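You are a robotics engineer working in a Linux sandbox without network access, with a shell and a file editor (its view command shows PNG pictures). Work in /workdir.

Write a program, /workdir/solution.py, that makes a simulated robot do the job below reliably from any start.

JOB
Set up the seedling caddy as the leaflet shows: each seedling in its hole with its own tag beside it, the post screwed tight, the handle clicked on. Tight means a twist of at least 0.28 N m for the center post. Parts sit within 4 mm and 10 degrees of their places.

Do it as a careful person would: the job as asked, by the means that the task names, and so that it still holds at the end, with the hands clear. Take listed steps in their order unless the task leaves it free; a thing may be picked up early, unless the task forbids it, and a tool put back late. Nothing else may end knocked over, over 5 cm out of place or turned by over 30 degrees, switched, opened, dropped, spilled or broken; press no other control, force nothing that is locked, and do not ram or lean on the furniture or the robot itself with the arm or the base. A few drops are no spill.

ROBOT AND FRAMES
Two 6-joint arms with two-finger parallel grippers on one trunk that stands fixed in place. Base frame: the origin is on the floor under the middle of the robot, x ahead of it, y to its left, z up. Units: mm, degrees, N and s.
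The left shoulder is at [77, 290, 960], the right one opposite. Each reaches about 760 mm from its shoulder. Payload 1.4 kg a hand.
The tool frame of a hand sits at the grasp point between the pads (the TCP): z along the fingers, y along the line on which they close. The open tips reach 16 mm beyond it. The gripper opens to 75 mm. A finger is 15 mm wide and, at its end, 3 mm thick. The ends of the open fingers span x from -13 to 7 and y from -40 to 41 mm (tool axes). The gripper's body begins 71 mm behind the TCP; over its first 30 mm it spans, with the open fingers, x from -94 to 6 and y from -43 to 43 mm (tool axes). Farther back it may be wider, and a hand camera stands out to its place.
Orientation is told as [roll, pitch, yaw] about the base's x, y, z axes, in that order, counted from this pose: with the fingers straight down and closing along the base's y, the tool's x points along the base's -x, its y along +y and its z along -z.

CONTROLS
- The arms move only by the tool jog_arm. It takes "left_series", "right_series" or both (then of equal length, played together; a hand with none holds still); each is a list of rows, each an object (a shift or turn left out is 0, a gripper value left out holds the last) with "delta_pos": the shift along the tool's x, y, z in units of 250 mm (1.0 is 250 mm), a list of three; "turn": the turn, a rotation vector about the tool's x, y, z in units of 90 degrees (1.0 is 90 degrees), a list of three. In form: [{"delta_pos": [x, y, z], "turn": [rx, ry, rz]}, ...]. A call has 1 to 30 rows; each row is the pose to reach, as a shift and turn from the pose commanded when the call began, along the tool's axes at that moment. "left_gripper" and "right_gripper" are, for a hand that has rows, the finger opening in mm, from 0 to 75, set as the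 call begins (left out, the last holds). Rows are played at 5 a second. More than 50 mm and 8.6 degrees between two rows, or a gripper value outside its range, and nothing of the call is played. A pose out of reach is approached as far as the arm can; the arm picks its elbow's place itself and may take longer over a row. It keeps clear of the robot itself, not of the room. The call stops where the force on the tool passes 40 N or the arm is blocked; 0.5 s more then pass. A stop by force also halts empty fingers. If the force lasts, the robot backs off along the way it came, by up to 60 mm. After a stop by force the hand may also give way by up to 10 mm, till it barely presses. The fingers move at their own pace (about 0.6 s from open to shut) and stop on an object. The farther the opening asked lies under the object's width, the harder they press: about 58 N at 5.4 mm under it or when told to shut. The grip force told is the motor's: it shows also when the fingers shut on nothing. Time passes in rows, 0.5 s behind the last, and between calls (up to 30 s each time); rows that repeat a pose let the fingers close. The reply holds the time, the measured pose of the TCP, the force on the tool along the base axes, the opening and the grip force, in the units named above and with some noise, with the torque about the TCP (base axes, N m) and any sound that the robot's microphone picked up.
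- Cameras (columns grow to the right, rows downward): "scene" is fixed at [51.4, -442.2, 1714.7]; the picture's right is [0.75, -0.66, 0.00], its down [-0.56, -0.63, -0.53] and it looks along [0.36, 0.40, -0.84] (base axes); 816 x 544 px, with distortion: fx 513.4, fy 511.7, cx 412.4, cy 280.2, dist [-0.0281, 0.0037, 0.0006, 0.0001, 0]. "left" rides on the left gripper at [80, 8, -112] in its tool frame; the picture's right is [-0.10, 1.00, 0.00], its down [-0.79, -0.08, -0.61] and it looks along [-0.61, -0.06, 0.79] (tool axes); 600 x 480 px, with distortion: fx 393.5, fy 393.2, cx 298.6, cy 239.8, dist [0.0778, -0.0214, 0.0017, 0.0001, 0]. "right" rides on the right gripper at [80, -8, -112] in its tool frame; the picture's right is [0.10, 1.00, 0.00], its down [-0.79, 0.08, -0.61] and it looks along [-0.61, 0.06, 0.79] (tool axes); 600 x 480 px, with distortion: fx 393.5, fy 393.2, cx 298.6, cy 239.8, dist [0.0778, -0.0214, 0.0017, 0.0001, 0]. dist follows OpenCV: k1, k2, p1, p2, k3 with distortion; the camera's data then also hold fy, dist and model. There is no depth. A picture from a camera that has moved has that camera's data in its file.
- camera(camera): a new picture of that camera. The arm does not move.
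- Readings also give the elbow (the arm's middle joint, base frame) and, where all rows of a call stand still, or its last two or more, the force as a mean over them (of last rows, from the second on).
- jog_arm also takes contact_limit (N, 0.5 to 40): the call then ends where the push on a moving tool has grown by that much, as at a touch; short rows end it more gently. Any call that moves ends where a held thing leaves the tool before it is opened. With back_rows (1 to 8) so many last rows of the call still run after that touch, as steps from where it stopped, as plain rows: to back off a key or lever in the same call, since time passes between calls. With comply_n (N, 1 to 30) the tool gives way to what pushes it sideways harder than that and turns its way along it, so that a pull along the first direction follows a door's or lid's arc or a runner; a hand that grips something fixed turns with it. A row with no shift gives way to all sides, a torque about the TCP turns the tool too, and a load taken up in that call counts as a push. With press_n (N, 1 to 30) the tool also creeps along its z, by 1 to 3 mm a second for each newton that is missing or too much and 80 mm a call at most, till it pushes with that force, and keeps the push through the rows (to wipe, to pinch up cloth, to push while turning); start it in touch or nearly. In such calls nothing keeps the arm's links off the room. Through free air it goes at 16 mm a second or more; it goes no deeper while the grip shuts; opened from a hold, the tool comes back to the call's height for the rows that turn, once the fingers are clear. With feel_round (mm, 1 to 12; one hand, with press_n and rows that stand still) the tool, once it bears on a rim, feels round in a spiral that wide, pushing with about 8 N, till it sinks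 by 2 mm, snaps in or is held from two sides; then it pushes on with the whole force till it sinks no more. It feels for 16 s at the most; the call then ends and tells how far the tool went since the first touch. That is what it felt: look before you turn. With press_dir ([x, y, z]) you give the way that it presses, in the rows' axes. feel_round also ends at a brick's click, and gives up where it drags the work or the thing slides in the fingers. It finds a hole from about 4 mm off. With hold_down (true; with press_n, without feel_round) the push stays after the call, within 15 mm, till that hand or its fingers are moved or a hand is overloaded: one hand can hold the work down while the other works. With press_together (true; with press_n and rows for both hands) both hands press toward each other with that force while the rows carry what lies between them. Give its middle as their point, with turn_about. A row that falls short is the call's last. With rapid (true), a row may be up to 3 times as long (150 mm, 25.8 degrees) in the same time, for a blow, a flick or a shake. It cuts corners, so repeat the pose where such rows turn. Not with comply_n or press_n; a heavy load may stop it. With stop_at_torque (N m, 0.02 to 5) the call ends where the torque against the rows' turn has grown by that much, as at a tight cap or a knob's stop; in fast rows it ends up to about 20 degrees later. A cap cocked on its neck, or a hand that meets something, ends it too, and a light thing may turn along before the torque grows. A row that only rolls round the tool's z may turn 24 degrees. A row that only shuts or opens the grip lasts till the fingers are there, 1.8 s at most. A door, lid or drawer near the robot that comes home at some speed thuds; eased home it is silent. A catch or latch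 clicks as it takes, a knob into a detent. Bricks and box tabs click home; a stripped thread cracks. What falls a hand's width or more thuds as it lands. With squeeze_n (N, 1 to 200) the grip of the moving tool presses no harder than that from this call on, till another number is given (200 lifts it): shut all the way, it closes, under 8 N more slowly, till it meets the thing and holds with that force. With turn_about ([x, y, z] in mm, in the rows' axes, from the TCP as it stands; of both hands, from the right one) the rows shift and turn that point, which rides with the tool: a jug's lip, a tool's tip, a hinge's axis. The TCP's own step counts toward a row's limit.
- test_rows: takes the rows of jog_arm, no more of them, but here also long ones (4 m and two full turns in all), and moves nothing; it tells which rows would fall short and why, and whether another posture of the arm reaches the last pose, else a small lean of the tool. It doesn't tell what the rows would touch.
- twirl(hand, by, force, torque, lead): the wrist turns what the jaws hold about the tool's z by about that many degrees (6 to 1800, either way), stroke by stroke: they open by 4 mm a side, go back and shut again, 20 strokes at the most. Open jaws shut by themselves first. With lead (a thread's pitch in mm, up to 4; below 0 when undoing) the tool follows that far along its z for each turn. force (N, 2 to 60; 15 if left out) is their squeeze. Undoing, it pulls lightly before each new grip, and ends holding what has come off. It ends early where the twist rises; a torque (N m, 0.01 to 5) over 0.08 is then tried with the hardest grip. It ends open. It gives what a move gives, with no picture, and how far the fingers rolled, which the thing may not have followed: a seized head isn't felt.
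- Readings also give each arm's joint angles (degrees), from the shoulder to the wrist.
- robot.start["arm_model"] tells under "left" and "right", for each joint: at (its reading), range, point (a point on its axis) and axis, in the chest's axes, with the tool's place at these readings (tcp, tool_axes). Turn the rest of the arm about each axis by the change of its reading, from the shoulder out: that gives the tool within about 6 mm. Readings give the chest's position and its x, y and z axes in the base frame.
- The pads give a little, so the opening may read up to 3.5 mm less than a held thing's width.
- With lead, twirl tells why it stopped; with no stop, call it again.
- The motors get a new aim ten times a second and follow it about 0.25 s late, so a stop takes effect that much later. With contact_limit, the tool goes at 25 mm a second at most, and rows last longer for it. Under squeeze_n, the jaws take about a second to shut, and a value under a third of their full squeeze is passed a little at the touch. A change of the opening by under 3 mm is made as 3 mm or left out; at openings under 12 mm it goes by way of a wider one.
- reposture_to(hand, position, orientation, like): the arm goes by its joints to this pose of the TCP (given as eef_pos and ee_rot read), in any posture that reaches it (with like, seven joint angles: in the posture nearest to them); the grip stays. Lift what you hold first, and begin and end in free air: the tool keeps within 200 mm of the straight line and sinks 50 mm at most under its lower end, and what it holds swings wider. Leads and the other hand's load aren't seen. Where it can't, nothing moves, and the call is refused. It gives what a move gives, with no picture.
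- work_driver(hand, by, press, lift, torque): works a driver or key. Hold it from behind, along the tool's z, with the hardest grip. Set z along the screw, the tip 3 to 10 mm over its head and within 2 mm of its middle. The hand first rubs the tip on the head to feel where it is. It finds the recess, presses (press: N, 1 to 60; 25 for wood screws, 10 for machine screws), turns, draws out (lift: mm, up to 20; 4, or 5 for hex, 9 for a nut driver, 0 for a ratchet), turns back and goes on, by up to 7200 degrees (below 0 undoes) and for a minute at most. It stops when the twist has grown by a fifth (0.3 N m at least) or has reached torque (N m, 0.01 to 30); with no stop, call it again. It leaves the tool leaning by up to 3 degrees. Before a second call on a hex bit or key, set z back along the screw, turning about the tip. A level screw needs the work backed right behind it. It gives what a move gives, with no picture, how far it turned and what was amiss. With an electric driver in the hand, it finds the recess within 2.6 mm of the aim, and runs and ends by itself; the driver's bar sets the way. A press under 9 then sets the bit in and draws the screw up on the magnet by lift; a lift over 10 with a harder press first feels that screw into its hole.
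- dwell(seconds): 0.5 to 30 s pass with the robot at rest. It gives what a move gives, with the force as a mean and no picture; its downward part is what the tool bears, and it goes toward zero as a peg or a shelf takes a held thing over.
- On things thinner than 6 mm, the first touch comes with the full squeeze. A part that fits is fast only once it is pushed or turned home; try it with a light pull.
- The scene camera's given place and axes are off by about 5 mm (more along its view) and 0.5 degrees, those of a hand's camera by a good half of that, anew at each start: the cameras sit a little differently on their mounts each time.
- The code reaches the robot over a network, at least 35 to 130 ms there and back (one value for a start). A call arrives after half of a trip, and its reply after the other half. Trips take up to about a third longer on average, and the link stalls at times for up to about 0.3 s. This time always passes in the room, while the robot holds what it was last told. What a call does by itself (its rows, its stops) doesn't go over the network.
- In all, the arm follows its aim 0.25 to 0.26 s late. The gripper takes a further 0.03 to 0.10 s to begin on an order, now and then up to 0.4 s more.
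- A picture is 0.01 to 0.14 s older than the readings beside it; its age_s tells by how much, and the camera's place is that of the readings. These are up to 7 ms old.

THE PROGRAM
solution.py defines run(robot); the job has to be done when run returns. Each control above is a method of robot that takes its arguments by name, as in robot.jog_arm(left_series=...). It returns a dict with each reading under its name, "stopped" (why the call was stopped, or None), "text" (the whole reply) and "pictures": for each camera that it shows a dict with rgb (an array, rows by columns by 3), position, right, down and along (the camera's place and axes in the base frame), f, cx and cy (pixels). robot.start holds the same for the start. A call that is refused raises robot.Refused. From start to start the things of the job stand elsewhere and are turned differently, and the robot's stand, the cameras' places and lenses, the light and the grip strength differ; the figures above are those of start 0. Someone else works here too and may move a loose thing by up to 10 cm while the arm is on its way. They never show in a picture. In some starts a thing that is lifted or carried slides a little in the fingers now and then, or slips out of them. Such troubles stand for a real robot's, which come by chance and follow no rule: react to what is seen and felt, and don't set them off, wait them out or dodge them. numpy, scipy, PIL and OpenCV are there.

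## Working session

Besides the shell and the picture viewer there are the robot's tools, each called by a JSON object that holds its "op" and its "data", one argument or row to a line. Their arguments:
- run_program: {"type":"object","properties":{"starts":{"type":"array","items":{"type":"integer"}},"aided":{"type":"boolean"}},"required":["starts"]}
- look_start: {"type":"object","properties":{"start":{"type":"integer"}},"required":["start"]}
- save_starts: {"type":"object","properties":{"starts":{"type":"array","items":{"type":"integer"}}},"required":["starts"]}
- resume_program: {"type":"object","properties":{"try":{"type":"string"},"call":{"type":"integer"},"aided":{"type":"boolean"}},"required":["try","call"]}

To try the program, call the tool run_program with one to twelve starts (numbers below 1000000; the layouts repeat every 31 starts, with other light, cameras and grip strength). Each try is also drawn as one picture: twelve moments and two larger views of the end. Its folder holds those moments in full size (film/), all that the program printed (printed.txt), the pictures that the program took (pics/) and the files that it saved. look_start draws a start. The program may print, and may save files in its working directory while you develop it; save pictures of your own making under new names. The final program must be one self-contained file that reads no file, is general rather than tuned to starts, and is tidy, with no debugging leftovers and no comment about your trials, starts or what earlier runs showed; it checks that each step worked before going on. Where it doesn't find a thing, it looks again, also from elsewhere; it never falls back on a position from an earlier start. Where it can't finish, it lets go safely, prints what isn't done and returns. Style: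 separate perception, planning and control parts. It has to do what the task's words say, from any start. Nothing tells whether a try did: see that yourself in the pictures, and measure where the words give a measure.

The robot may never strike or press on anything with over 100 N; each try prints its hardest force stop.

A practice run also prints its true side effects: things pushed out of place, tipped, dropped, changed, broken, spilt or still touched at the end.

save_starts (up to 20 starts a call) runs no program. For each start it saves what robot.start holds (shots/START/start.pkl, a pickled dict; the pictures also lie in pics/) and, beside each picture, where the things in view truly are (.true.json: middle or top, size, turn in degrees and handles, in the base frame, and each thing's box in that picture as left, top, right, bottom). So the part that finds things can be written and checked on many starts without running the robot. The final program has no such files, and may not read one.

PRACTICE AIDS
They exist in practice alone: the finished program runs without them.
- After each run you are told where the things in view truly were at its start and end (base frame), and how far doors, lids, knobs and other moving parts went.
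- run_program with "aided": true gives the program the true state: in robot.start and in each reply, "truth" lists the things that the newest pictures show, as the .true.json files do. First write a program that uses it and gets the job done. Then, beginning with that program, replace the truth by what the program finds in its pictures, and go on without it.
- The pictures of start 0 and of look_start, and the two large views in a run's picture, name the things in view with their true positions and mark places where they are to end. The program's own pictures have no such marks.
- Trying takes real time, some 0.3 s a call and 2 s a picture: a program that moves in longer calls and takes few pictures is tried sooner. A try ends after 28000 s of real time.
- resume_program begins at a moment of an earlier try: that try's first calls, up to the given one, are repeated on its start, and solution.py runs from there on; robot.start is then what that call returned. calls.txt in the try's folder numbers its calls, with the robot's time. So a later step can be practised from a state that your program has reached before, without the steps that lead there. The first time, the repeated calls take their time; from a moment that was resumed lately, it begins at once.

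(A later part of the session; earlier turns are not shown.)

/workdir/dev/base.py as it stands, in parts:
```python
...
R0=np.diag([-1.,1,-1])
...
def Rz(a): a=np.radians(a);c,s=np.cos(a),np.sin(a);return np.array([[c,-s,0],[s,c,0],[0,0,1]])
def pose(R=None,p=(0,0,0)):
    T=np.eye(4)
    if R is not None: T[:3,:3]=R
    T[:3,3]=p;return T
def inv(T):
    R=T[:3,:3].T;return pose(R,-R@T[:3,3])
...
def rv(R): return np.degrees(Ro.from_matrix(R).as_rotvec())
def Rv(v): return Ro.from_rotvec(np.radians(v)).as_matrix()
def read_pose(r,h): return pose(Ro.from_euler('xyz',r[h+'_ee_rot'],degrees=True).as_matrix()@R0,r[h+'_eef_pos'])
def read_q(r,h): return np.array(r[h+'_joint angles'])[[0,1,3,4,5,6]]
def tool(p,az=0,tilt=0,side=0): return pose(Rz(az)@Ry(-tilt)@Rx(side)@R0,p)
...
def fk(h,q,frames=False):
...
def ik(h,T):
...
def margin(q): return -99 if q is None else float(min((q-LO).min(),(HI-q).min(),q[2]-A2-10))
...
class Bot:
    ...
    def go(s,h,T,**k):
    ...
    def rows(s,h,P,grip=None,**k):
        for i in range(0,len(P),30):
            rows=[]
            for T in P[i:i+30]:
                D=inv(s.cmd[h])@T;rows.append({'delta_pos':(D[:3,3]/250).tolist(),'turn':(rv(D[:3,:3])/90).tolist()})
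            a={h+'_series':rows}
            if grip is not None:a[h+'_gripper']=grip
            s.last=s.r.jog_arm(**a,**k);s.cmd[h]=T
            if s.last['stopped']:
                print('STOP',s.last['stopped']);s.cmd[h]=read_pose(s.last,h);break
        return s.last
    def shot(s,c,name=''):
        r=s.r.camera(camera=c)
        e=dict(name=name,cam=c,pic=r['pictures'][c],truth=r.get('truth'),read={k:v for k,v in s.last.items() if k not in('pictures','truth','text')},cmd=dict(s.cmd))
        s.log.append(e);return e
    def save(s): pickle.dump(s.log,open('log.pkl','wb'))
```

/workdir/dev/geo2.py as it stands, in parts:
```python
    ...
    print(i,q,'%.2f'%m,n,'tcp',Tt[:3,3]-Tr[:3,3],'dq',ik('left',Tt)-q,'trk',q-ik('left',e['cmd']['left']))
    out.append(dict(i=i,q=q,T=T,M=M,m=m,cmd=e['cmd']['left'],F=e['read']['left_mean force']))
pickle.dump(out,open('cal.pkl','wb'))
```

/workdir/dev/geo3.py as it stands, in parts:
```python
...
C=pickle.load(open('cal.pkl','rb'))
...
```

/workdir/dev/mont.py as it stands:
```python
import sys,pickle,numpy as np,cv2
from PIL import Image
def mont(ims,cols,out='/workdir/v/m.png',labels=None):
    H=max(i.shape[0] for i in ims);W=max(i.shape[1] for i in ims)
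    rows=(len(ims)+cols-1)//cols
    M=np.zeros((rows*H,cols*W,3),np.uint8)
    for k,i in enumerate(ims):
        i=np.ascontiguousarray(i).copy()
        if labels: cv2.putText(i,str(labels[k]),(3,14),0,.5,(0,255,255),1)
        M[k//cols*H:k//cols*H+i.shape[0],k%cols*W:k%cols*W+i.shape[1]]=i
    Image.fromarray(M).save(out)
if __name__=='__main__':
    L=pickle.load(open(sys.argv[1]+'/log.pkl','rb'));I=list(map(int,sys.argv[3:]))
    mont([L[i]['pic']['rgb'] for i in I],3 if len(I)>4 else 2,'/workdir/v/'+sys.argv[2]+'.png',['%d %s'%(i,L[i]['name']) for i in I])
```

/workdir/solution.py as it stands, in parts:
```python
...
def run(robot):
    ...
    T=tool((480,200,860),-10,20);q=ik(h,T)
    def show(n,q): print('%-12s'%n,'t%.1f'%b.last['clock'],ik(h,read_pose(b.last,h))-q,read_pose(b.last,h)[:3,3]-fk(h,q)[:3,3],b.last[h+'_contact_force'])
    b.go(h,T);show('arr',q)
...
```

View /workdir/v/a.png

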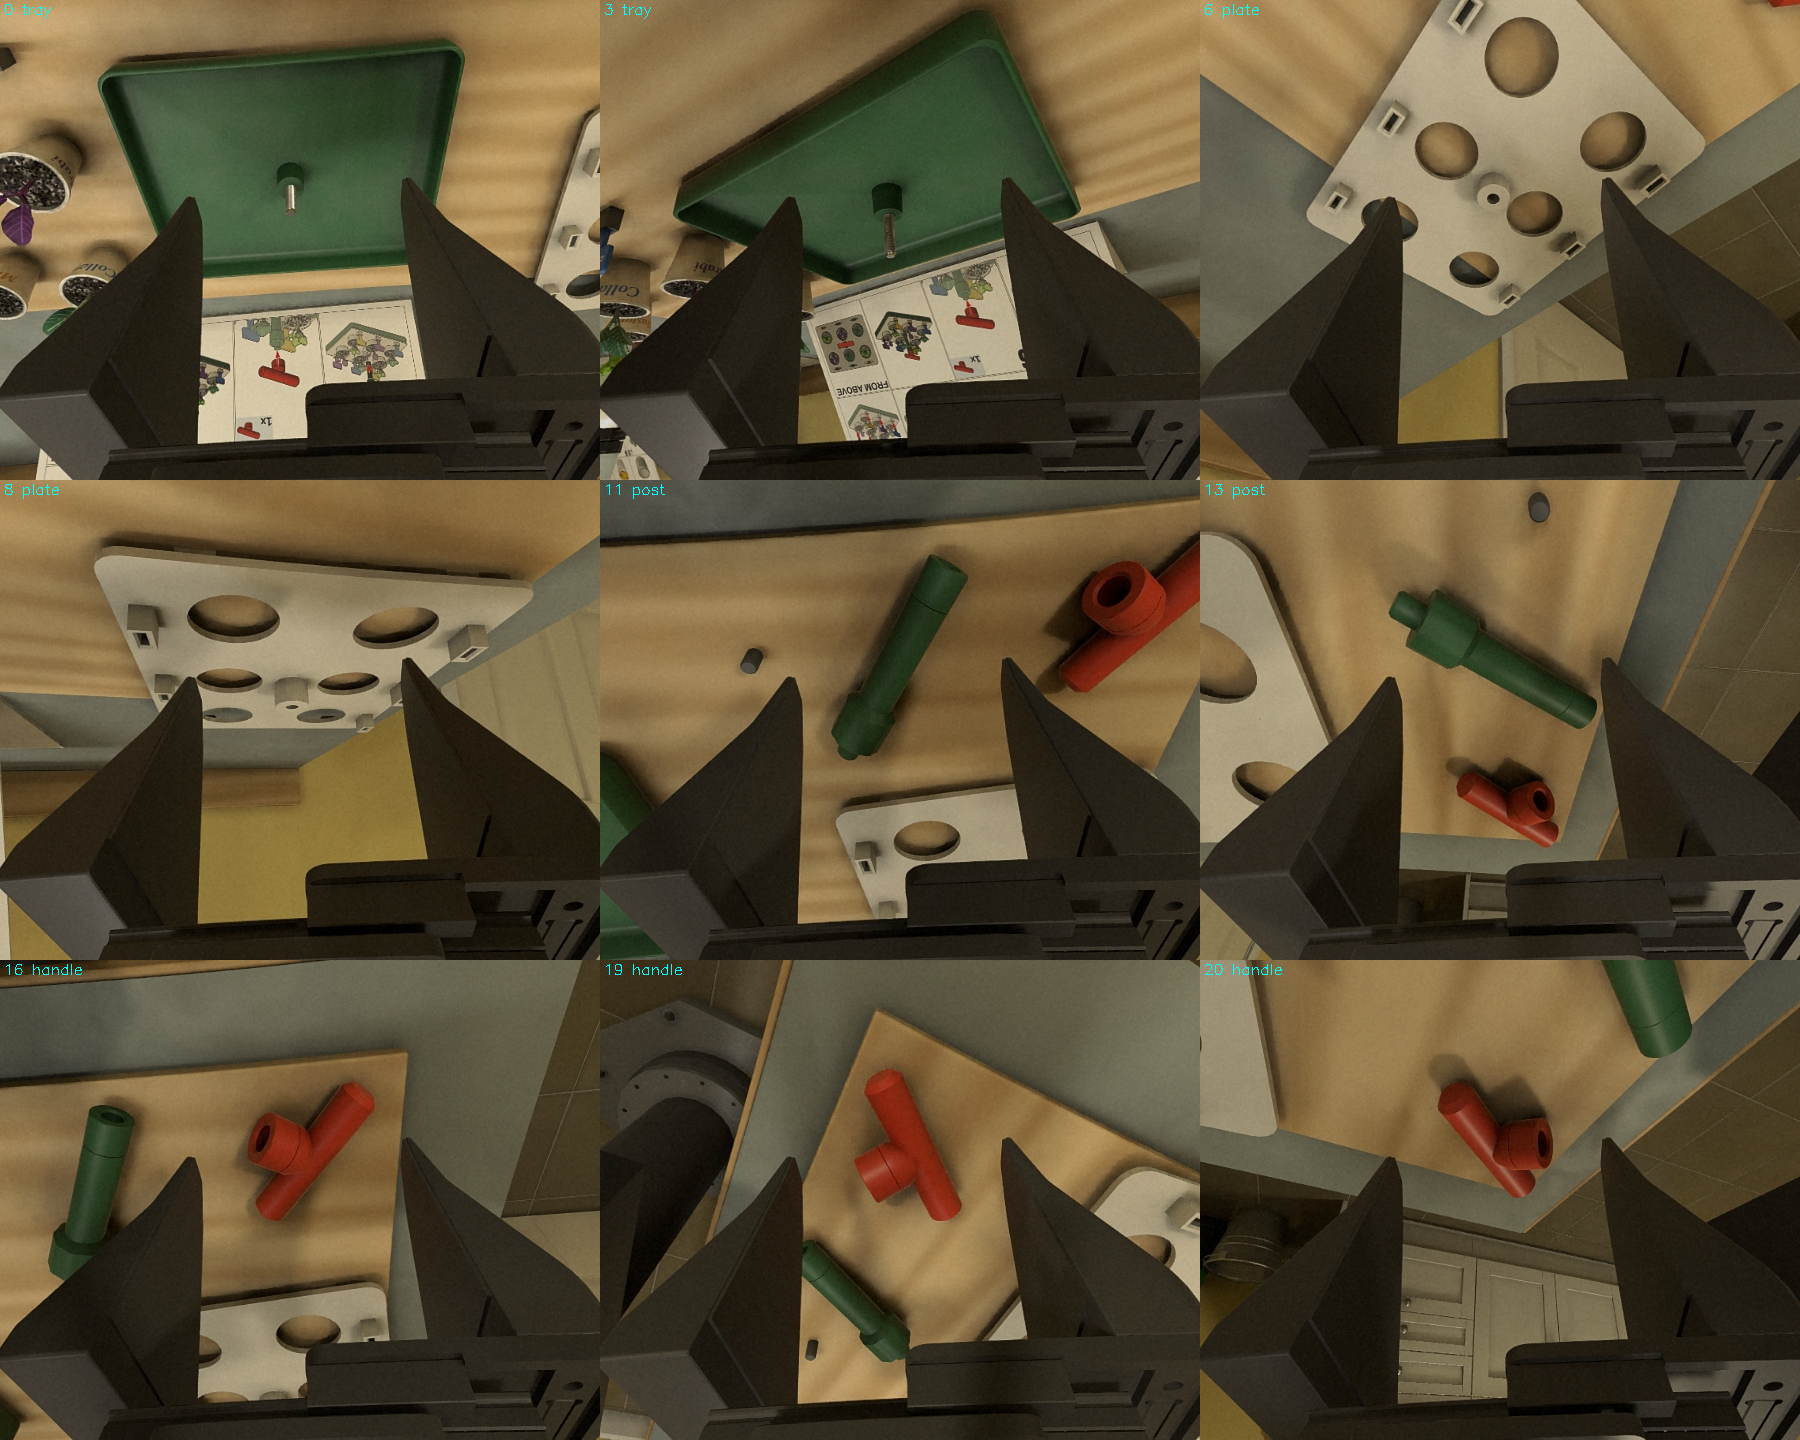

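View /workdir/v/b.png

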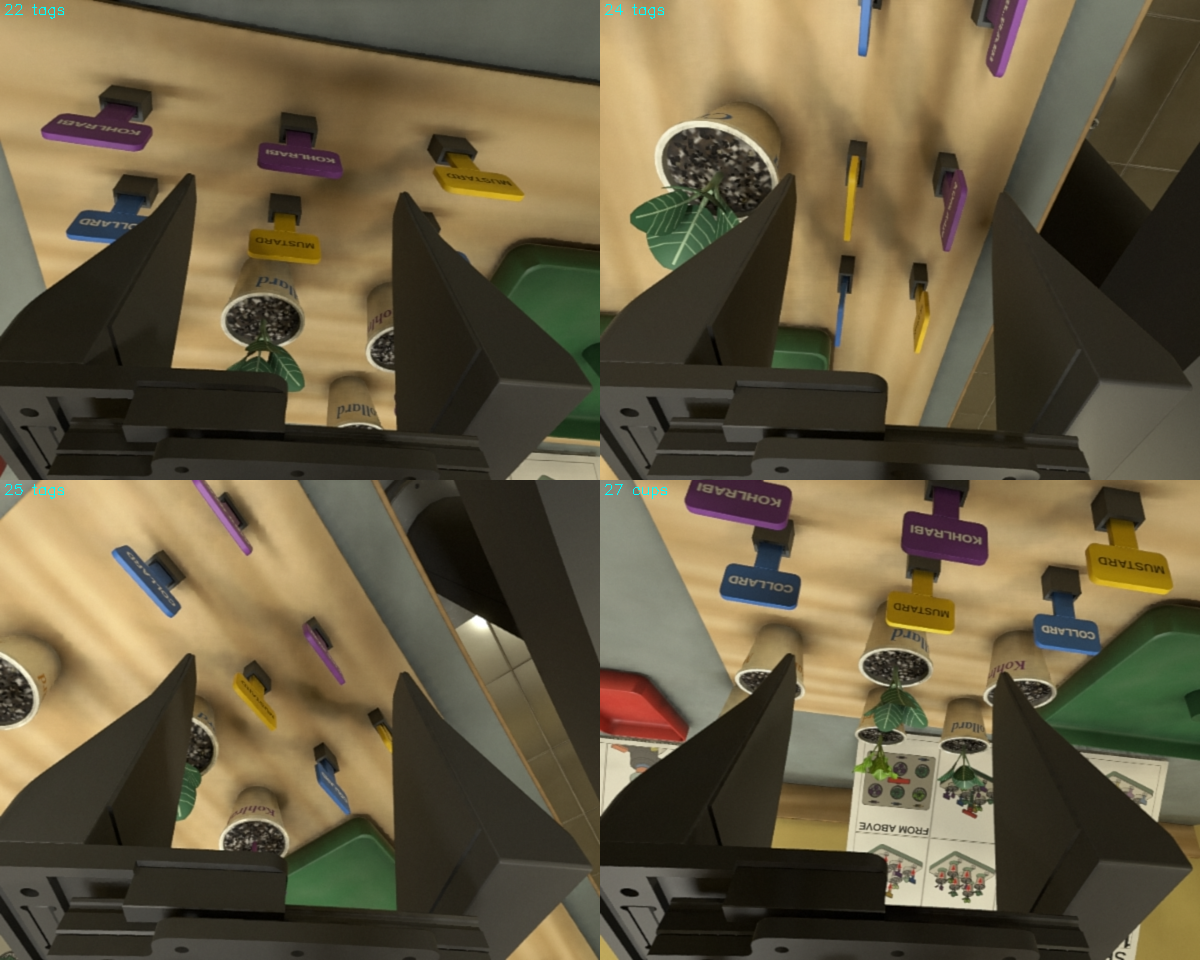

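```bash
cd /workdir && cat dev/geo3.py; python3 - <<'E'
import json
for s in (1,5,7,8,13,24,26,27,28,30):
    for c in ('scene','right'):
        for t in json.load(open(f'shots/{s}/pics/000_{c}.true.json'))['things']:
            if t['tilt']>70 and 'seed' in t['name']: print(s,c,t)
E
cat > dev/ex4.py <<'E'
def look(h,P,d,az,el):
    # camera looks at P from distance d; el = angle from vertical
    for t in (el,):
        T=tool((0,0,0),az,t-25);C=T@pose(None,(80,0,-112));v=Rz(az)@np.array([np.sin(np.radians(t)),0,-np.cos(np.radians(t))])
        T[:3,3]=np.array(P)-d*v-C[:3,3]
    return T
def st(b,h,tag):
    r=b.last;q=read_q(r,h);qc=ik(h,b.cmd[h])
    print(tag,'stop',r['stopped'],'pos',r[h+'_eef_pos'],'cmd',b.cmd[h][:3,3],'dq',q-qc,'F',r[h+'_contact_force'],r.get(h+'_mean force'),'T',r[h+'_torque'])
    D.append((h,q,qc,r[h+'_contact_force'],r[h+'_torque']))
D=[]
def dither(b,h):
    q=ik(h,b.cmd[h]);A=np.array([.3,1.3,-.9,1.1,.6,.7]);P=[]
    for i,a in enumerate(np.linspace(1,.3,10)): P+=[fk(h,q+A*a*(-1)**i)]*2
    b.rows(h,P+[fk(h,q)]*2)
def run(robot):
    b=Bot(robot);h='right'
    print(robot.start['text'])
    L=(577,-422,764)
    for P,d,az,el in [((450,-200,750),380,10,30),((520,-300,750),380,0,40),((560,-450,750),380,-20,40),(L,260,-15,45),(L,220,30,50),(L,220,-60,50),(L,200,-15,60),((500,-120,790),230,20,40),((600,-200,790),220,10,55),((514,80,760),350,40,45)]:
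        T=look(h,P,d,az,el)
        if b.go(h,T): b.shot(h,'v');st(b,h,'look')
    b.go(h,tool((258,-473,1000),-40,10))
    h='left'
    b.rows(h,[b.cmd[h]]*3,grip=0);print(b.last['text'])
    P=np.array([365,60,800.])
    b.go(h,tool(P+[0,0,60],-35,20));b.go(h,tool(P,-35,20));dither(b,h);st(b,h,'hover')
    for z in (780,770,760,750,740,730,720,705,690):
        b.rows(h,[tool((365,60,z),-35,20)]*3);st(b,h,'z%d'%z)
        if b.last['stopped']:print(b.last['text']);break
    b.go(h,tool(P,-35,20));dither(b,h);st(b,h,'hover')
    r=robot.reposture_to(hand=h,position=P.tolist(),orientation=Ro.from_matrix(tool(P,-35,20)[:3,:3]@R0).as_euler('xyz',degrees=True).tolist(),like=b.last[h+'_joint angles']);b.last=r;b.cmd[h]=tool(P,-35,20);print(r['text']);st(b,h,'repost');dither(b,h);st(b,h,'repost settled')
    b.rows(h,[tool(P-[0,0,z],-35,20) for z in range(5,75,5)],contact_limit=4);print(b.last['text']);st(b,h,'contact')
    b.rows(h,[b.cmd[h]]*3);st(b,h,'still')
    b.go(h,tool(P,-35,20));dither(b,h);st(b,h,'hover after contact')
    r=robot.reposture_to(hand=h,position=P.tolist(),orientation=Ro.from_matrix(tool(P,-35,20)[:3,:3]@R0).as_euler('xyz',degrees=True).tolist(),like=b.last[h+'_joint angles']);b.last=r;b.cmd[h]=tool(P,-35,20);st(b,h,'repost');dither(b,h);st(b,h,'repost settled')
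    b.go(h,tool((300,300,900),0,0))
    for y in (450,376,300,220,100):
        for az,t in ((0,0),(90,0),(-90,0),(0,25)):
            o=[]
            for x in (160,190,220,250):
                T=tool((x,y,765),az,t);Dl=inv(b.cmd[h])@T
                if margin(ik(h,T))<0:o.append('ik');continue
                r=robot.test_rows(left_series=[{'delta_pos':(Dl[:3,3]/250).tolist(),'turn':(rv(Dl[:3,:3])/90).tolist()}]);o.append(str(r['left hand would fall short'])[:150])
            print(y,az,t,o)
    b.save();pickle.dump(D,open('D.pkl','wb'))
E
cat dev/base.py dev/ex4.py > solution.py
```

```text
from fitlib import *
C=pickle.load(open('cal.pkl','rb'))
PW=pose(Rz(6),(488,419,761))
def grav(h,q):
    F=fk(h,q,True);s=SG[h]
    ax=[-s*F[0][:3,2],F[1][:3,1],F[2][:3,1],F[3][:3,1],s*F[4][:3,0],s*F[5][:3,2]]
    ms=[(1,1.5,(0,0,132)),(2,1.0,(125,0,50)),(3,.45,(0,0,-55)),(4,.4,(0,0,-40)),(5,.7,(0,0,-75))]
    t=np.zeros(6)
    for k,m,c in ms:
        P=ap(F[k],c)
        for j in range(k+1): t[j]+=ax[j]@np.cross(P-F[j][:3,3],[0,0,-9.81*m])/1000
    return t
for c in C: c['g']=grav('left',c['q']);c['trk']=c['q']-ik('left',c['cmd'])
def run(use):
    def res(x,pr=True):
        o=[]
        for c in C:
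            q=c['q']+x[:6]+use[0]*x[6:12]*c['g']+use[1]*x[12:18]*c['trk']+use[2]*x[30:36]*np.tanh(c['g']/.3)
            Tt=fk('left',q);Tm=step(PW,x[24:30])@c['T']@inv(step(c['M'],x[18:24]))
            D=inv(Tt)@Tm;o.append(np.r_[Tm[:3,3]-Tt[:3,3],rv(D[:3,:3])*4])
        if not pr: return np.array(o)
        return np.r_[np.concatenate(o),x[:18]/10,x[18:21]/8,x[21:24]/1,x[24:27]/2,x[27:29]*10,x[29],x[30:]/3]
    s=least_squares(res,np.zeros(36));r=res(s.x,False);r[:,3:]/=4
    print(use,'rms',r.std(0),'max',abs(r).max(0));print(s.x.reshape(-1,6));return r
for u in[(0,0,0),(1,0,0),(0,1,0),(1,1,0),(1,1,1)]: r=run(u)
print(np.array([c['g'] for c in C]).std(0),np.array([c['g'] for c in C]).mean(0))
1 scene {'name': 'kohlrabi seedling', 'centre': [577.0, -422.0, 764.0], 'size': [51.0, 50.0, 87.0], 'yaw': 5.0, 'tilt': 80, 'foot_top_z': [723.0, 804.0], 'box': [449, 150, 467, 177]}
1 right {'name': 'kohlrabi seedling', 'centre': [577.0, -422.0, 764.0], 'size': [51.0, 50.0, 87.0], 'yaw': 5.0, 'tilt': 80, 'foot_top_z': [723.0, 804.0], 'box': [256, 328, 330, 374]}
5 scene {'name': 'kohlrabi seedling', 'centre': [581.0, -367.0, 763.0], 'size': [51.0, 50.0, 87.0], 'yaw': -43.0, 'tilt': 80, 'foot_top_z': [727.0, 799.0], 'box': [575, 446, 631, 498]}
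5 right {'name': 'kohlrabi seedling', 'centre': [581.0, -367.0, 763.0], 'size': [51.0, 50.0, 87.0], 'yaw': -43.0, 'tilt': 80, 'foot_top_z': [727.0, 799.0], 'box': [291, 319, 366, 364]}
7 scene {'name': 'kohlrabi seedling', 'centre': [617.0, -522.0, 764.0], 'size': [51.0, 50.0, 87.0], 'yaw': -2.0, 'tilt': 80, 'foot_top_z': [728.0, 799.0], 'box': [466, 87, 500, 125]}
7 right {'name': 'kohlrabi seedling', 'centre': [617.0, -522.0, 764.0], 'size': [51.0, 50.0, 87.0], 'yaw': -2.0, 'tilt': 80, 'foot_top_z': [728.0, 799.0], 'box': [229, 330, 292, 368]}
8 scene {'name': 'kohlrabi seedling', 'centre': [539.0, -419.0, 764.0], 'size': [51.0, 50.0, 87.0], 'yaw': 3.0, 'tilt': 80, 'foot_top_z': [723.0, 804.0], 'box': [600, 445, 665, 508]}
8 right {'name': 'kohlrabi seedling', 'centre': [539.0, -419.0, 764.0], 'size': [51.0, 50.0, 87.0], 'yaw': 3.0, 'tilt': 80, 'foot_top_z': [723.0, 804.0], 'box': [288, 283, 363, 327]}
13 scene {'name': 'kohlrabi seedling', 'centre': [518.0, -465.0, 764.0], 'size': [51.0, 50.0, 87.0], 'yaw': 173.0, 'tilt': 80, 'foot_top_z': [723.0, 804.0], 'box': [520, 393, 553, 425]}
13 right {'name': 'kohlrabi seedling', 'centre': [518.0, -465.0, 764.0], 'size': [51.0, 50.0, 87.0], 'yaw': 173.0, 'tilt': 80, 'foot_top_z': [723.0, 804.0], 'box': [-7, 213, 84, 265]}
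24 scene {'name': 'kohlrabi seedling', 'centre': [662.0, -419.0, 764.0], 'size': [51.0, 50.0, 87.0], 'yaw': 179.0, 'tilt': 80, 'foot_top_z': [728.0, 799.0], 'box': [521, 336, 550, 357]}
24 right {'name': 'kohlrabi seedling', 'centre': [662.0, -419.0, 764.0], 'size': [51.0, 50.0, 87.0], 'yaw': 179.0, 'tilt': 80, 'foot_top_z': [728.0, 799.0], 'box': [310, 341, 376, 379]}
26 scene {'name': 'kohlrabi seedling', 'centre': [555.0, -300.0, 764.0], 'size': [51.0, 50.0, 87.0], 'yaw': 175.0, 'tilt': 80, 'foot_top_z': [723.0, 804.0], 'box': [519, 369, 553, 394]}
26 right {'name': 'kohlrabi seedling', 'centre': [555.0, -300.0, 764.0], 'size': [51.0, 50.0, 87.0], 'yaw': 175.0, 'tilt': 80, 'foot_top_z': [723.0, 804.0], 'box': [341, 288, 389, 333]}
27 scene {'name': 'kohlrabi seedling', 'centre': [574.0, -444.0, 764.0], 'size': [51.0, 50.0, 87.0], 'yaw': 156.0, 'tilt': 80, 'foot_top_z': [724.0, 803.0], 'box': [530, 408, 563, 457]}
27 right {'name': 'kohlrabi seedling', 'centre': [574.0, -444.0, 764.0], 'size': [51.0, 50.0, 87.0], 'yaw': 156.0, 'tilt': 80, 'foot_top_z': [724.0, 803.0], 'box': [-7, 231, 79, 292]}
28 scene {'name': 'kohlrabi seedling', 'centre': [556.0, -465.0, 764.0], 'size': [51.0, 50.0, 87.0], 'yaw': 162.0, 'tilt': 80, 'foot_top_z': [723.0, 805.0], 'box': [545, 446, 610, 523]}
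28 right {'name': 'kohlrabi seedling', 'centre': [556.0, -465.0, 764.0], 'size': [51.0, 50.0, 87.0], 'yaw': 162.0, 'tilt': 80, 'foot_top_z': [723.0, 805.0], 'box': [5, 258, 95, 301]}
30 scene {'name': 'kohlrabi seedling', 'centre': [505.0, -403.0, 763.0], 'size': [51.0, 50.0, 87.0], 'yaw': -17.0, 'tilt': 80, 'foot_top_z': [722.0, 804.0], 'box': [543, 434, 591, 481]}
30 right {'name': 'kohlrabi seedling', 'centre': [505.0, -403.0, 763.0], 'size': [51.0, 50.0, 87.0], 'yaw': -17.0, 'tilt': 80, 'foot_top_z': [722.0, 804.0], 'box': [23, 197, 134, 251]}
```

{"op": "run_program", "data": {
  "starts": [1],
  "aided": true
}}

```text
start 1: the program crashed; ended at 72 s after 46 calls; force stops 1, the hardest at 42 N; side effects: none; picture: runs/008_start1/film.png
truly, at the start (base frame, mm): cup plate middle [594.0, 429.0, 764.0], turned -15.0 degrees; collard seedling middle [599.0, -110.0, 794.0], turned -100.0 degrees; collard tag middle [409.0, -280.0, 778.0], turned -90.0 degrees; kohlrabi seedling middle [473.0, -118.0, 794.0], turned 106.0 degrees; kohlrabi tag middle [359.0, -280.0, 778.0], turned -90.0 degrees; mustard seedling middle [599.0, -195.0, 795.0], turned -88.0 degrees; mustard tag middle [359.0, -110.0, 778.0], turned -90.0 degrees; mustard seedling middle [473.0, -307.0, 795.0], turned 134.0 degrees; mustard tag middle [409.0, -195.0, 778.0], turned -90.0 degrees; collard seedling middle [527.0, -216.0, 794.0], turned -170.0 degrees; collard tag middle [409.0, -110.0, 778.0], turned -90.0 degrees; kohlrabi seedling middle [577.0, -422.0, 764.0], turned 5.0 degrees; kohlrabi tag middle [359.0, -195.0, 778.0], turned -90.0 degrees; center post middle [356.0, 272.0, 762.0], turned -4.0 degrees; carry handle middle [376.0, 344.0, 761.0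], turned -178.0 degrees; caddy board middle [494.0, 80.0, 754.0], turned -90.0 degrees
truly, at the end (base frame, mm): cup plate middle [594.0, 429.0, 764.0], turned -15.0 degrees; collard tag middle [409.0, -280.0, 778.0], turned -90.0 degrees; kohlrabi seedling middle [473.0, -118.0, 794.0], turned 107.0 degrees; kohlrabi tag middle [359.0, -280.0, 778.0], turned -90.0 degrees; mustard seedling middle [599.0, -195.0, 795.0], turned -88.0 degrees; mustard tag middle [359.0, -110.0, 778.0], turned -90.0 degrees; mustard seedling middle [473.0, -307.0, 795.0], turned 134.0 degrees; mustard tag middle [409.0, -195.0, 778.0], turned -90.0 degrees; collard seedling middle [558.0, -156.0, 774.0], turned -15.0 degrees; collard tag middle [409.0, -110.0, 778.0], turned -90.0 degrees; kohlrabi seedling middle [577.0, -422.0, 764.0], turned 5.0 degrees; kohlrabi tag middle [359.0, -195.0, 778.0], turned -90.0 degrees; center post middle [356.0, 272.0, 762.0], turned -4.0 degrees; carry handle middle [376.0, 344.0, 761.0], turned -178.0 degrees; caddy board middle [494.0, 80.0, 754.0], turned -90.0 degrees; green drip tray middle [514.0, 80.0, 780.0], turned -90.0 degrees
2, 768.2]
left_ee_rot: [0.1, -20.3, -35.0]
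left_contact_force: [0.1, -0.4, 0.9]
left_torque: [0.03, 0.02, 0.01]
left_grip_width: 0.0
left_finger_force: 0.0
left_joint angles: [38.3, 33.2, 0.0, 113.6, 13.0, 91.2, 3.1]
left_elbow: [189.1, 197.9, 1180.9]
right_eef_pos: [261.2, -476.6, 998.7]
right_ee_rot: [-0.3, -10.3, -40.0]
right_contact_force: [-1.2, -0.1, 0.2]
right_torque: [-0.03, 0.0, -0.02]
right_grip_width: 74.9
right_finger_force: 0.0
right_joint angles: [-41.0, -0.8, 0.0, 100.2, 70.3, 90.1, -1.0]
right_elbow: [72.1, -311.1, 1224.1]
left joints allow a turn about the tool's z of: [120.0, -120.0]
chest position: [0.1, -0.1, 960.0]
chest axes: [[1.0, 0.0, 0.0], [0.0, 1.0, 0.0], [0.0, 0.0, 1.0]]
stops so far: 1, the hardest at 42 N
stopped in row 10 (left hand): the force on the tool changed by as much as was asked; the commanded pose now lies on the row's line, as far along as the tool got
contact stop stopped in row 10 (left hand): the force on the tool changed by as much as was asked; the commanded pose now lies on the row's line, as far along as the tool got pos [367.2, 58.2, 768.2] cmd [367.2  58.2 768.2] dq [-0.09  0.01  0.01  0.04 -0.08 -0.08] F [0.1, -0.4, 0.9] None T [0.03, 0.02, 0.01]
still stop None pos [367.2, 58.2, 768.2] cmd [367.2  58.2 768.2] dq [-0.09  0.01  0.01 -0.06 -0.08 -0.08] F [0.4, -0.4, 0.6] [0.27, -0.56, 0.04] T [0.02, 0.02, 0.03]
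hover after contact stop None pos [364.0, 61.4, 797.7] cmd [365.  60. 800.] dq [-0.13  0.2   0.16 -0.09 -0.14 -0.03] F [0.2, -0.9, 0.3] None T [0.04, 0.04, 0.0]
repost stop None pos [363.7, 60.9, 797.8] cmd [365.  60. 800.] dq [-0.03  0.2   0.16 -0.09 -0.14 -0.03] F [0.4, -0.6, -0.4] None T [0.02, 0.0, -0.04]
repost settled stop None pos [364.3, 60.4, 799.4] cmd [365.  60. 800.] dq [-0.03  0.    0.16 -0.09 -0.04  0.07] F [-0.9, 0.8, 0.1] None T [-0.01, 0.02, 0.02]
Traceback (most recent call last):
  File "solution.py", line 132, in run
    r=robot.test_rows(left_series=[{'delta_pos':(Dl[:3,3]/250).tolist(),'turn':(rv(Dl[:3,:3])/90).tolist()}]);o.append(str(r['left hand would fall short'])[:150])
                                                                                                                           ~^^^^^^^^^^^^^^^^^^^^^^^^^^^^^^
KeyError: 'left hand would fall short'
```

```bash
cd /workdir && grep -v '^left_\|^right_\|^chest' runs/008_start1/printed.txt | cut -c1-330 | head -70; cat runs/008_start1/calls.txt | tr '\n' ';'
```

```text
clock: 0.0
look stop None pos [347.0, -218.7, 975.4] cmd [ 350.98 -217.46  974.49] dq [-0.22 -0.78  0.81  0.25 -0.36 -0.4 ] F [-2.6, -1.2, -1.1] None T [0.05, 0.03, 0.06]
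look stop None pos [383.0, -299.8, 951.5] cmd [ 382.   -300.    953.62] dq [ 0.1   0.89 -0.54  0.35  0.1   0.2 ] F [3.9, -0.1, 1.4] None T [-0.01, 0.03, -0.03]
look stop None pos [430.6, -401.8, 955.0] cmd [ 430.32 -402.8   953.62] dq [ 0.01 -0.85  0.9  -0.89 -0.46 -0.54] F [-5.0, 1.1, -2.0] None T [-0.03, -0.1, 0.04]
look stop None pos [504.0, -404.9, 872.2] cmd [ 509.03 -403.79  869.96] dq [-0.35 -0.93  0.94  0.37 -0.1   0.37] F [-2.4, -0.2, 0.4] None T [0.05, 0.05, -0.06]
look stop None pos [535.3, -446.6, 842.0] cmd [ 534.83 -446.35  837.72] dq [ 0.11 -0.86  0.62 -0.5   0.43  0.21] F [0.1, 0.8, -0.2] None T [-0.08, 0.02, -0.08]
look stop None pos [552.6, -380.6, 842.4] cmd [ 552.65 -379.83  837.72] dq [-0.21 -0.87  0.46 -0.23 -0.59 -0.38] F [-5.0, 0.2, -0.2] None T [0.02, -0.03, 0.03]
look stop None pos [532.7, -409.4, 810.5] cmd [ 535.05 -410.76  818.14] dq [ 0.16  1.19 -0.8   1.09  0.48  0.45] F [3.8, 0.0, -1.4] None T [-0.04, 0.05, -0.05]
look stop None pos [457.6, -136.1, 868.2] cmd [ 460.93 -134.22  878.71] dq [ 0.03  0.83  1.03 -0.68  0.26  0.12] F [-2.8, -1.9, -2.5] None T [0.04, -0.11, -0.03]
look stop None pos [546.1, -210.5, 864.8] cmd [ 545.9  -209.54  859.19] dq [-0.   -0.55 -0.23  0.58  0.3   0.18] F [0.0, 0.4, 1.2] None T [-0.02, 0.03, -0.01]
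look stop None pos [411.3, -7.1, 918.2] cmd [411.35  -6.14 929.6 ] dq [-0.01  0.84  1.11 -1.16  0.23  0.39] F [0.9, 1.1, -1.8] None T [0.04, -0.02, -0.04]
clock: 25.7
left joints allow a turn about the tool's z of: [160.0, -90.0]
hover stop None pos [364.4, 60.5, 798.9] cmd [365.  60. 800.] dq [-0.03  0.1   0.06 -0.09 -0.04  0.17] F [1.3, -0.8, 0.1] None T [0.04, -0.01, -0.02]
z780 stop None pos [367.1, 58.3, 785.9] cmd [365.  60. 780.] dq [-0.03 -0.66 -0.48  0.7  -0.04  0.17] F [-1.2, 0.6, 2.3] [-0.23, 0.4, 2.25] T [-0.01, 0.04, 0.02]
z770 stop None pos [366.7, 58.5, 775.9] cmd [365.  60. 770.] dq [-0.03 -0.63 -0.56  0.86 -0.04  0.17] F [0.9, -1.3, 1.1] [0.04, -0.27, 2.22] T [0.03, 0.08, 0.02]
z760 stop None pos [366.6, 58.1, 767.7] cmd [365.  60. 760.] dq [ 0.07 -0.95 -0.46  1.09  0.06  0.17] F [0.0, 1.1, 6.2] [-0.43, 0.5, 6.95] T [0.02, 0.03, 0.02]
z750 stop None pos [366.7, 58.4, 767.2] cmd [365.  60. 750.] dq [-0.03 -2.53 -0.78  2.88  0.06  0.17] F [-2.0, 1.5, 10.1] [-2.57, 1.73, 11.55] T [0.06, 0.1, 0.02]
z740 stop None pos [366.8, 58.2, 766.6] cmd [365.  60. 740.] dq [ 0.07 -4.07 -1.01  4.64  0.06  0.17] F [-3.5, 2.9, 17.7] [-4.39, 2.89, 17.5] T [0.11, 0.11, 0.02]
z730 stop None pos [366.7, 58.4, 766.1] cmd [365.  60. 730.] dq [ 0.07 -5.65 -1.14  6.36  0.06  0.27] F [-7.6, 6.1, 24.7] [-7.25, 5.43, 24.2] T [0.07, 0.08, 0.0]
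z720 stop None pos [365.9, 58.7, 763.8] cmd [365.  60. 720.] dq [ 0.07 -6.97 -1.2   8.14  0.06  0.27] F [-9.7, 8.6, 30.6] [-9.82, 7.43, 31.1] T [0.05, 0.07, 0.0]
STOP stopped in row 2 (left hand): the force on the tool passed its limit at 42 N (the readings are from after the stop); the commanded pose is now the measured one
z705 stop stopped in row 2 (left hand): the force on the tool passed its limit at 42 N (the readings are from after the stop); the commanded pose is now the measured one pos [361.5, 60.7, 767.7] cmd [361.5  60.7 767.7] dq [-0.   -0.01  0.03  0.05 -0.06 -0.01] F [1.2, -1.0, 2.3] None T [0.1, 0.06, -0.03]
clock: 42.6
left joints allow a turn about the tool's z of: [120.0, -120.0]
stops so far: 1, the hardest at 42 N
stopped in row 2 (left hand): the force on the tool passed its limit at 42 N (the readings are from after the stop); the commanded pose is now the measured one
hover stop None pos [367.2, 59.4, 792.0] cmd [365.  60. 800.] dq [-0.03  0.9   0.96 -2.69  0.26  0.07] F [0.6, -0.7, -0.5] None T [0.05, 0.0, 0.0]
clock: 49.4
stops so far: 1, the hardest at 42 N
repost stop None pos [361.0, 63.8, 791.5] cmd [365.  60. 800.] dq [-0.03  0.9   0.76 -0.59  0.16 -0.03] F [-0.3, 0.4, -2.1] None T [-0.02, -0.05, 0.0]
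repost settled stop None pos [363.9, 60.9, 797.9] cmd [365.  60. 800.] dq [ 0.07  0.2   0.16 -0.09  0.06 -0.03] F [-0.9, -0.1, -0.4] None T [-0.01, -0.04, -0.02]
STOP stopped in row 10 (left hand): the force on the tool changed by as much as was asked; the commanded pose now lies on the row's line, as far along as the tool got
clock: 56.8
left joints allow a turn about the tool's z of: [120.0, -120.0]
stops so far: 1, the hardest at 42 N
stopped in row 10 (left hand): the force on the tool changed by as much as was asked; the commanded pose now lies on the row's line, as far along as the tool got
contact stop stopped in row 10 (left hand): the force on the tool changed by as much as was asked; the commanded pose now lies on the row's line, as far along as the tool got pos [367.2, 58.2, 768.2] cmd [367.2  58.2 768.2] dq [-0.09  0.01  0.01  0.04 -0.08 -0.08] F [0.1, -0.4, 0.9] None T [0.03, 0.02, 0.01]
still stop None pos [367.2, 58.2, 768.2] cmd [367.2  58.2 768.2] dq [-0.09  0.01  0.01 -0.06 -0.08 -0.08] F [0.4, -0.4, 0.6] [0.27, -0.56, 0.04] T [0.02, 0.02, 0.03]
hover after contact stop None pos [364.0, 61.4, 797.7] cmd [365.  60. 800.] dq [-0.13  0.2   0.16 -0.09 -0.14 -0.03] F [0.2, -0.9, 0.3] None T [0.04, 0.04, 0.0]
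repost stop None pos [363.7, 60.9, 797.8] cmd [365.  60. 800.] dq [-0.03  0.2   0.16 -0.09 -0.14 -0.03] F [0.4, -0.6, -0.4] None T [0.02, 0.0, -0.04]
repost settled stop None pos [364.3, 60.4, 799.4] cmd [365.  60. 800.] dq [-0.03  0.    0.16 -0.09 -0.04  0.07] F [-0.9, 0.8, 0.1] None T [-0.01, 0.02, 0.02]
Traceback (most recent call last):
  File "solution.py", line 132, in run
    r=robot.test_rows(left_series=[{'delta_pos':(Dl[:3,3]/250).tolist(),'turn':(rv(Dl[:3,:3])/90).tolist()}]);o.append(str(r['left hand would fall short'])[:150])
                                                                                                                           ~^^^^^^^^^^^^^^^^^^^^^^^^^^^^^^
KeyError: 'left hand would fall short'
1 2.2 s jog_arm;2 2.2 s camera;3 3.6 s jog_arm;4 3.7 s camera;5 5.0 s jog_arm;6 5.1 s camera;7 6.5 s jog_arm;8 6.5 s camera;9 8.7 s jog_arm;10 8.7 s camera;11 11.9 s jog_arm;12 12.0 s camera;13 14.2 s jog_arm;14 14.2 s camera;15 16.4 s jog_arm;16 16.4 s camera;17 17.8 s jog_arm;18 17.9 s camera;19 19.9 s jog_arm;20 19.9 s camera;21 23.7 s jog_arm;22 25.7 s jog_arm;23 27.4 s jog_arm;24 28.6 s jog_arm;25 33.6 s jog_arm;26 34.7 s jog_arm;27 35.9 s jog_arm;28 37.1 s jog_arm;29 38.2 s jog_arm;30 39.4 s jog_arm;31 40.6 s jog_arm;32 41.7 s jog_arm;33 42.6 s jog_arm;34 43.6 s jog_arm;35 48.6 s jog_arm;36 49.4 s reposture_to;37 54.3 s jog_arm;38 56.8 s jog_arm;39 58.0 s jog_arm;40 59.0 s jog_arm;41 63.9 s jog_arm;42 64.7 s reposture_to;43 69.7 s jog_arm;44 72.1 s jog_arm;45 72.1 s test_rows;46 72.2 s test_rows;
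```

View /workdir/runs/008_start1/film.png

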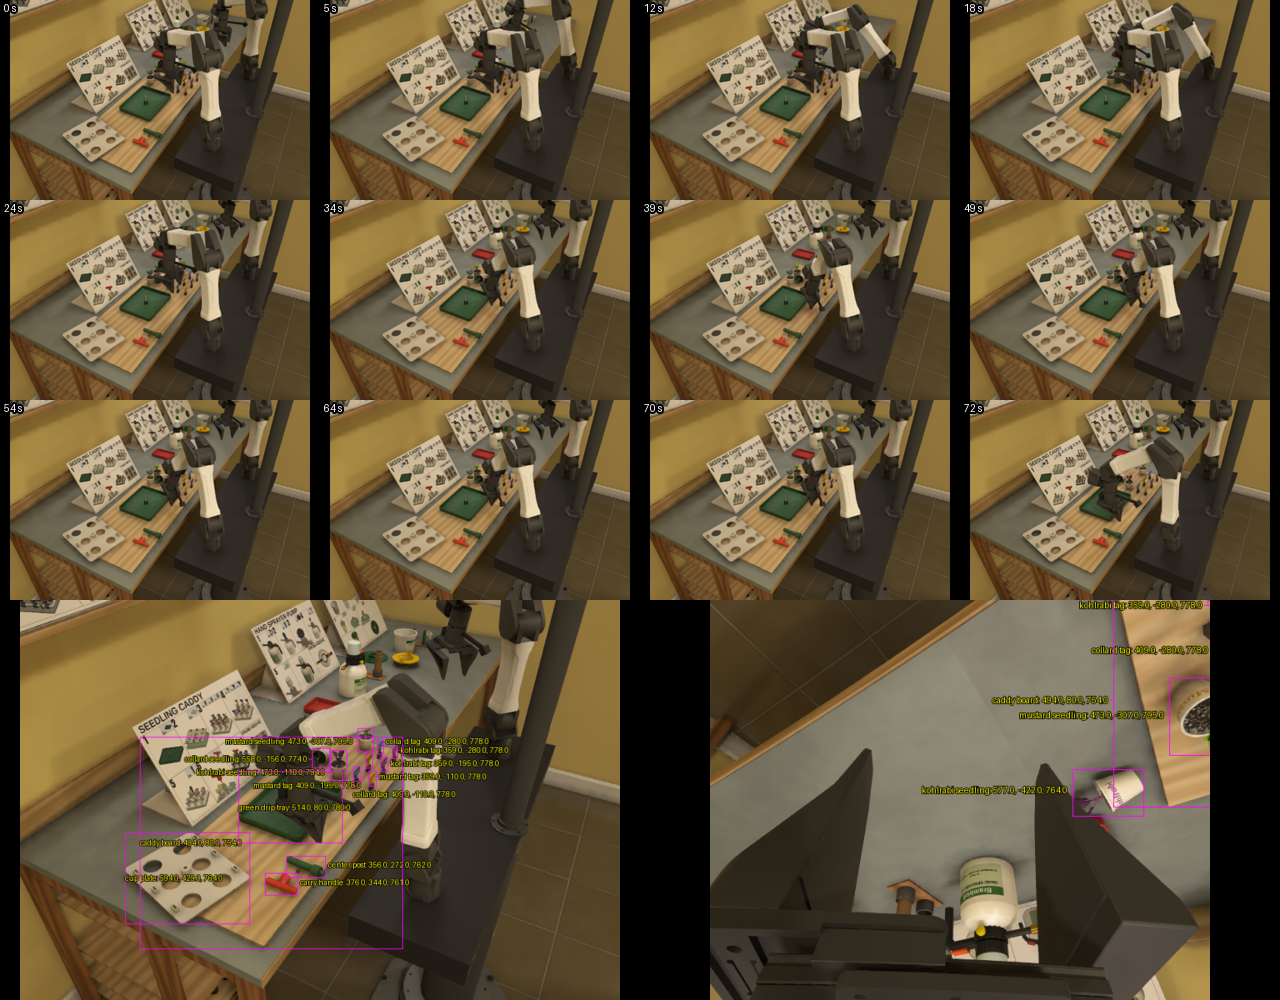

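```bash
cd /workdir && ls runs/008_start1/pics | head -30; python3 - <<'E'
import sys;sys.path.insert(0,'dev')
from base import *
from mont import mont
from PIL import Image
import glob,re
F=sorted(glob.glob('runs/008_start1/pics/*right.png'))
mont([np.array(Image.open(f).convert('RGB')) for f in F[-9:]],3,'v/a.png',[os.path.basename(f) for f in F[-9:]])
A=[];B=[]
for l in open('runs/008_start1/printed.txt'):
    m=re.match(r'(\w+) stop None pos (\[.*?\]) cmd \[(.*?)\] dq \[(.*?)\] F (\[.*?\]) (None|\[.*?\]) T (\[.*?\])',l)
    if not m or m[1][0]!='z':continue
    dq=np.array(m[4].split(),float);c=np.array(m[3].split(),float);q=ik('left',tool(c,-35,20))+dq
    f=np.array(eval(m[6]));t=np.array(eval(m[7]));Fr=fk('left',q,True)
    ax=[-Fr[0][:3,2],Fr[1][:3,1],Fr[2][:3,1],Fr[3][:3,1],Fr[4][:3,0],Fr[5][:3,2]]
    tau=np.array([a@(np.cross(Fr[6][:3,3]-T[:3,3],f)/1000+t) for a,T in zip(ax,Fr)])
    print(m[1],dq,tau,tau/np.radians(dq))
E
```

```text
000_left.json
000_left.png
000_right.json
000_right.png
000_scene.json
000_scene.png
002_right.json
002_right.png
004_right.json
004_right.png
007_right.json
007_right.png
009_right.json
009_right.png
011_right.json
011_right.png
014_right.json
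014_right.png
016_right.json
016_right.png
018_right.json
018_right.png
021_right.json
021_right.png
023_right.json
023_right.png
z780 [-0.03 -0.66 -0.48  0.7  -0.04  0.17] [-0.09 -0.73 -0.34  0.03  0.01  0.02] [166.56  63.72  40.     2.65  -9.11   7.14]
z770 [-0.03 -0.63 -0.56  0.86 -0.04  0.17] [ 0.05 -0.78 -0.51 -0.06 -0.05  0.04] [-101.61   70.75   52.37   -4.     67.73   11.85]
z760 [ 0.07 -0.95 -0.46  1.09  0.06  0.17] [-0.07 -2.41 -1.26 -0.1   0.03  0.01] [-56.7  145.44 157.41  -5.31  29.87   4.02]
z750 [-0.03 -2.53 -0.78  2.88  0.06  0.17] [ 0.07 -3.57 -1.22  0.37 -0.03  0.02] [-131.74   80.83   89.41    7.3   -33.28    8.01]
z740 [ 0.07 -4.07 -1.01  4.64  0.06  0.17] [ 0.16 -5.32 -1.63  0.67 -0.04  0.02] [127.38  74.91  92.46   8.25 -34.26   5.34]
z730 [ 0.07 -5.65 -1.14  6.36  0.06  0.27] [ 0.09 -7.11 -1.6   1.25 -0.01 -0.02] [ 72.93  72.1   80.31  11.29 -13.33  -3.61]
z720 [ 0.07 -6.97 -1.2   8.14  0.06  0.27] [ 0.1  -8.98 -1.72  1.78 -0.02 -0.02] [ 79.61  73.85  81.92  12.52 -20.12  -4.52]
```

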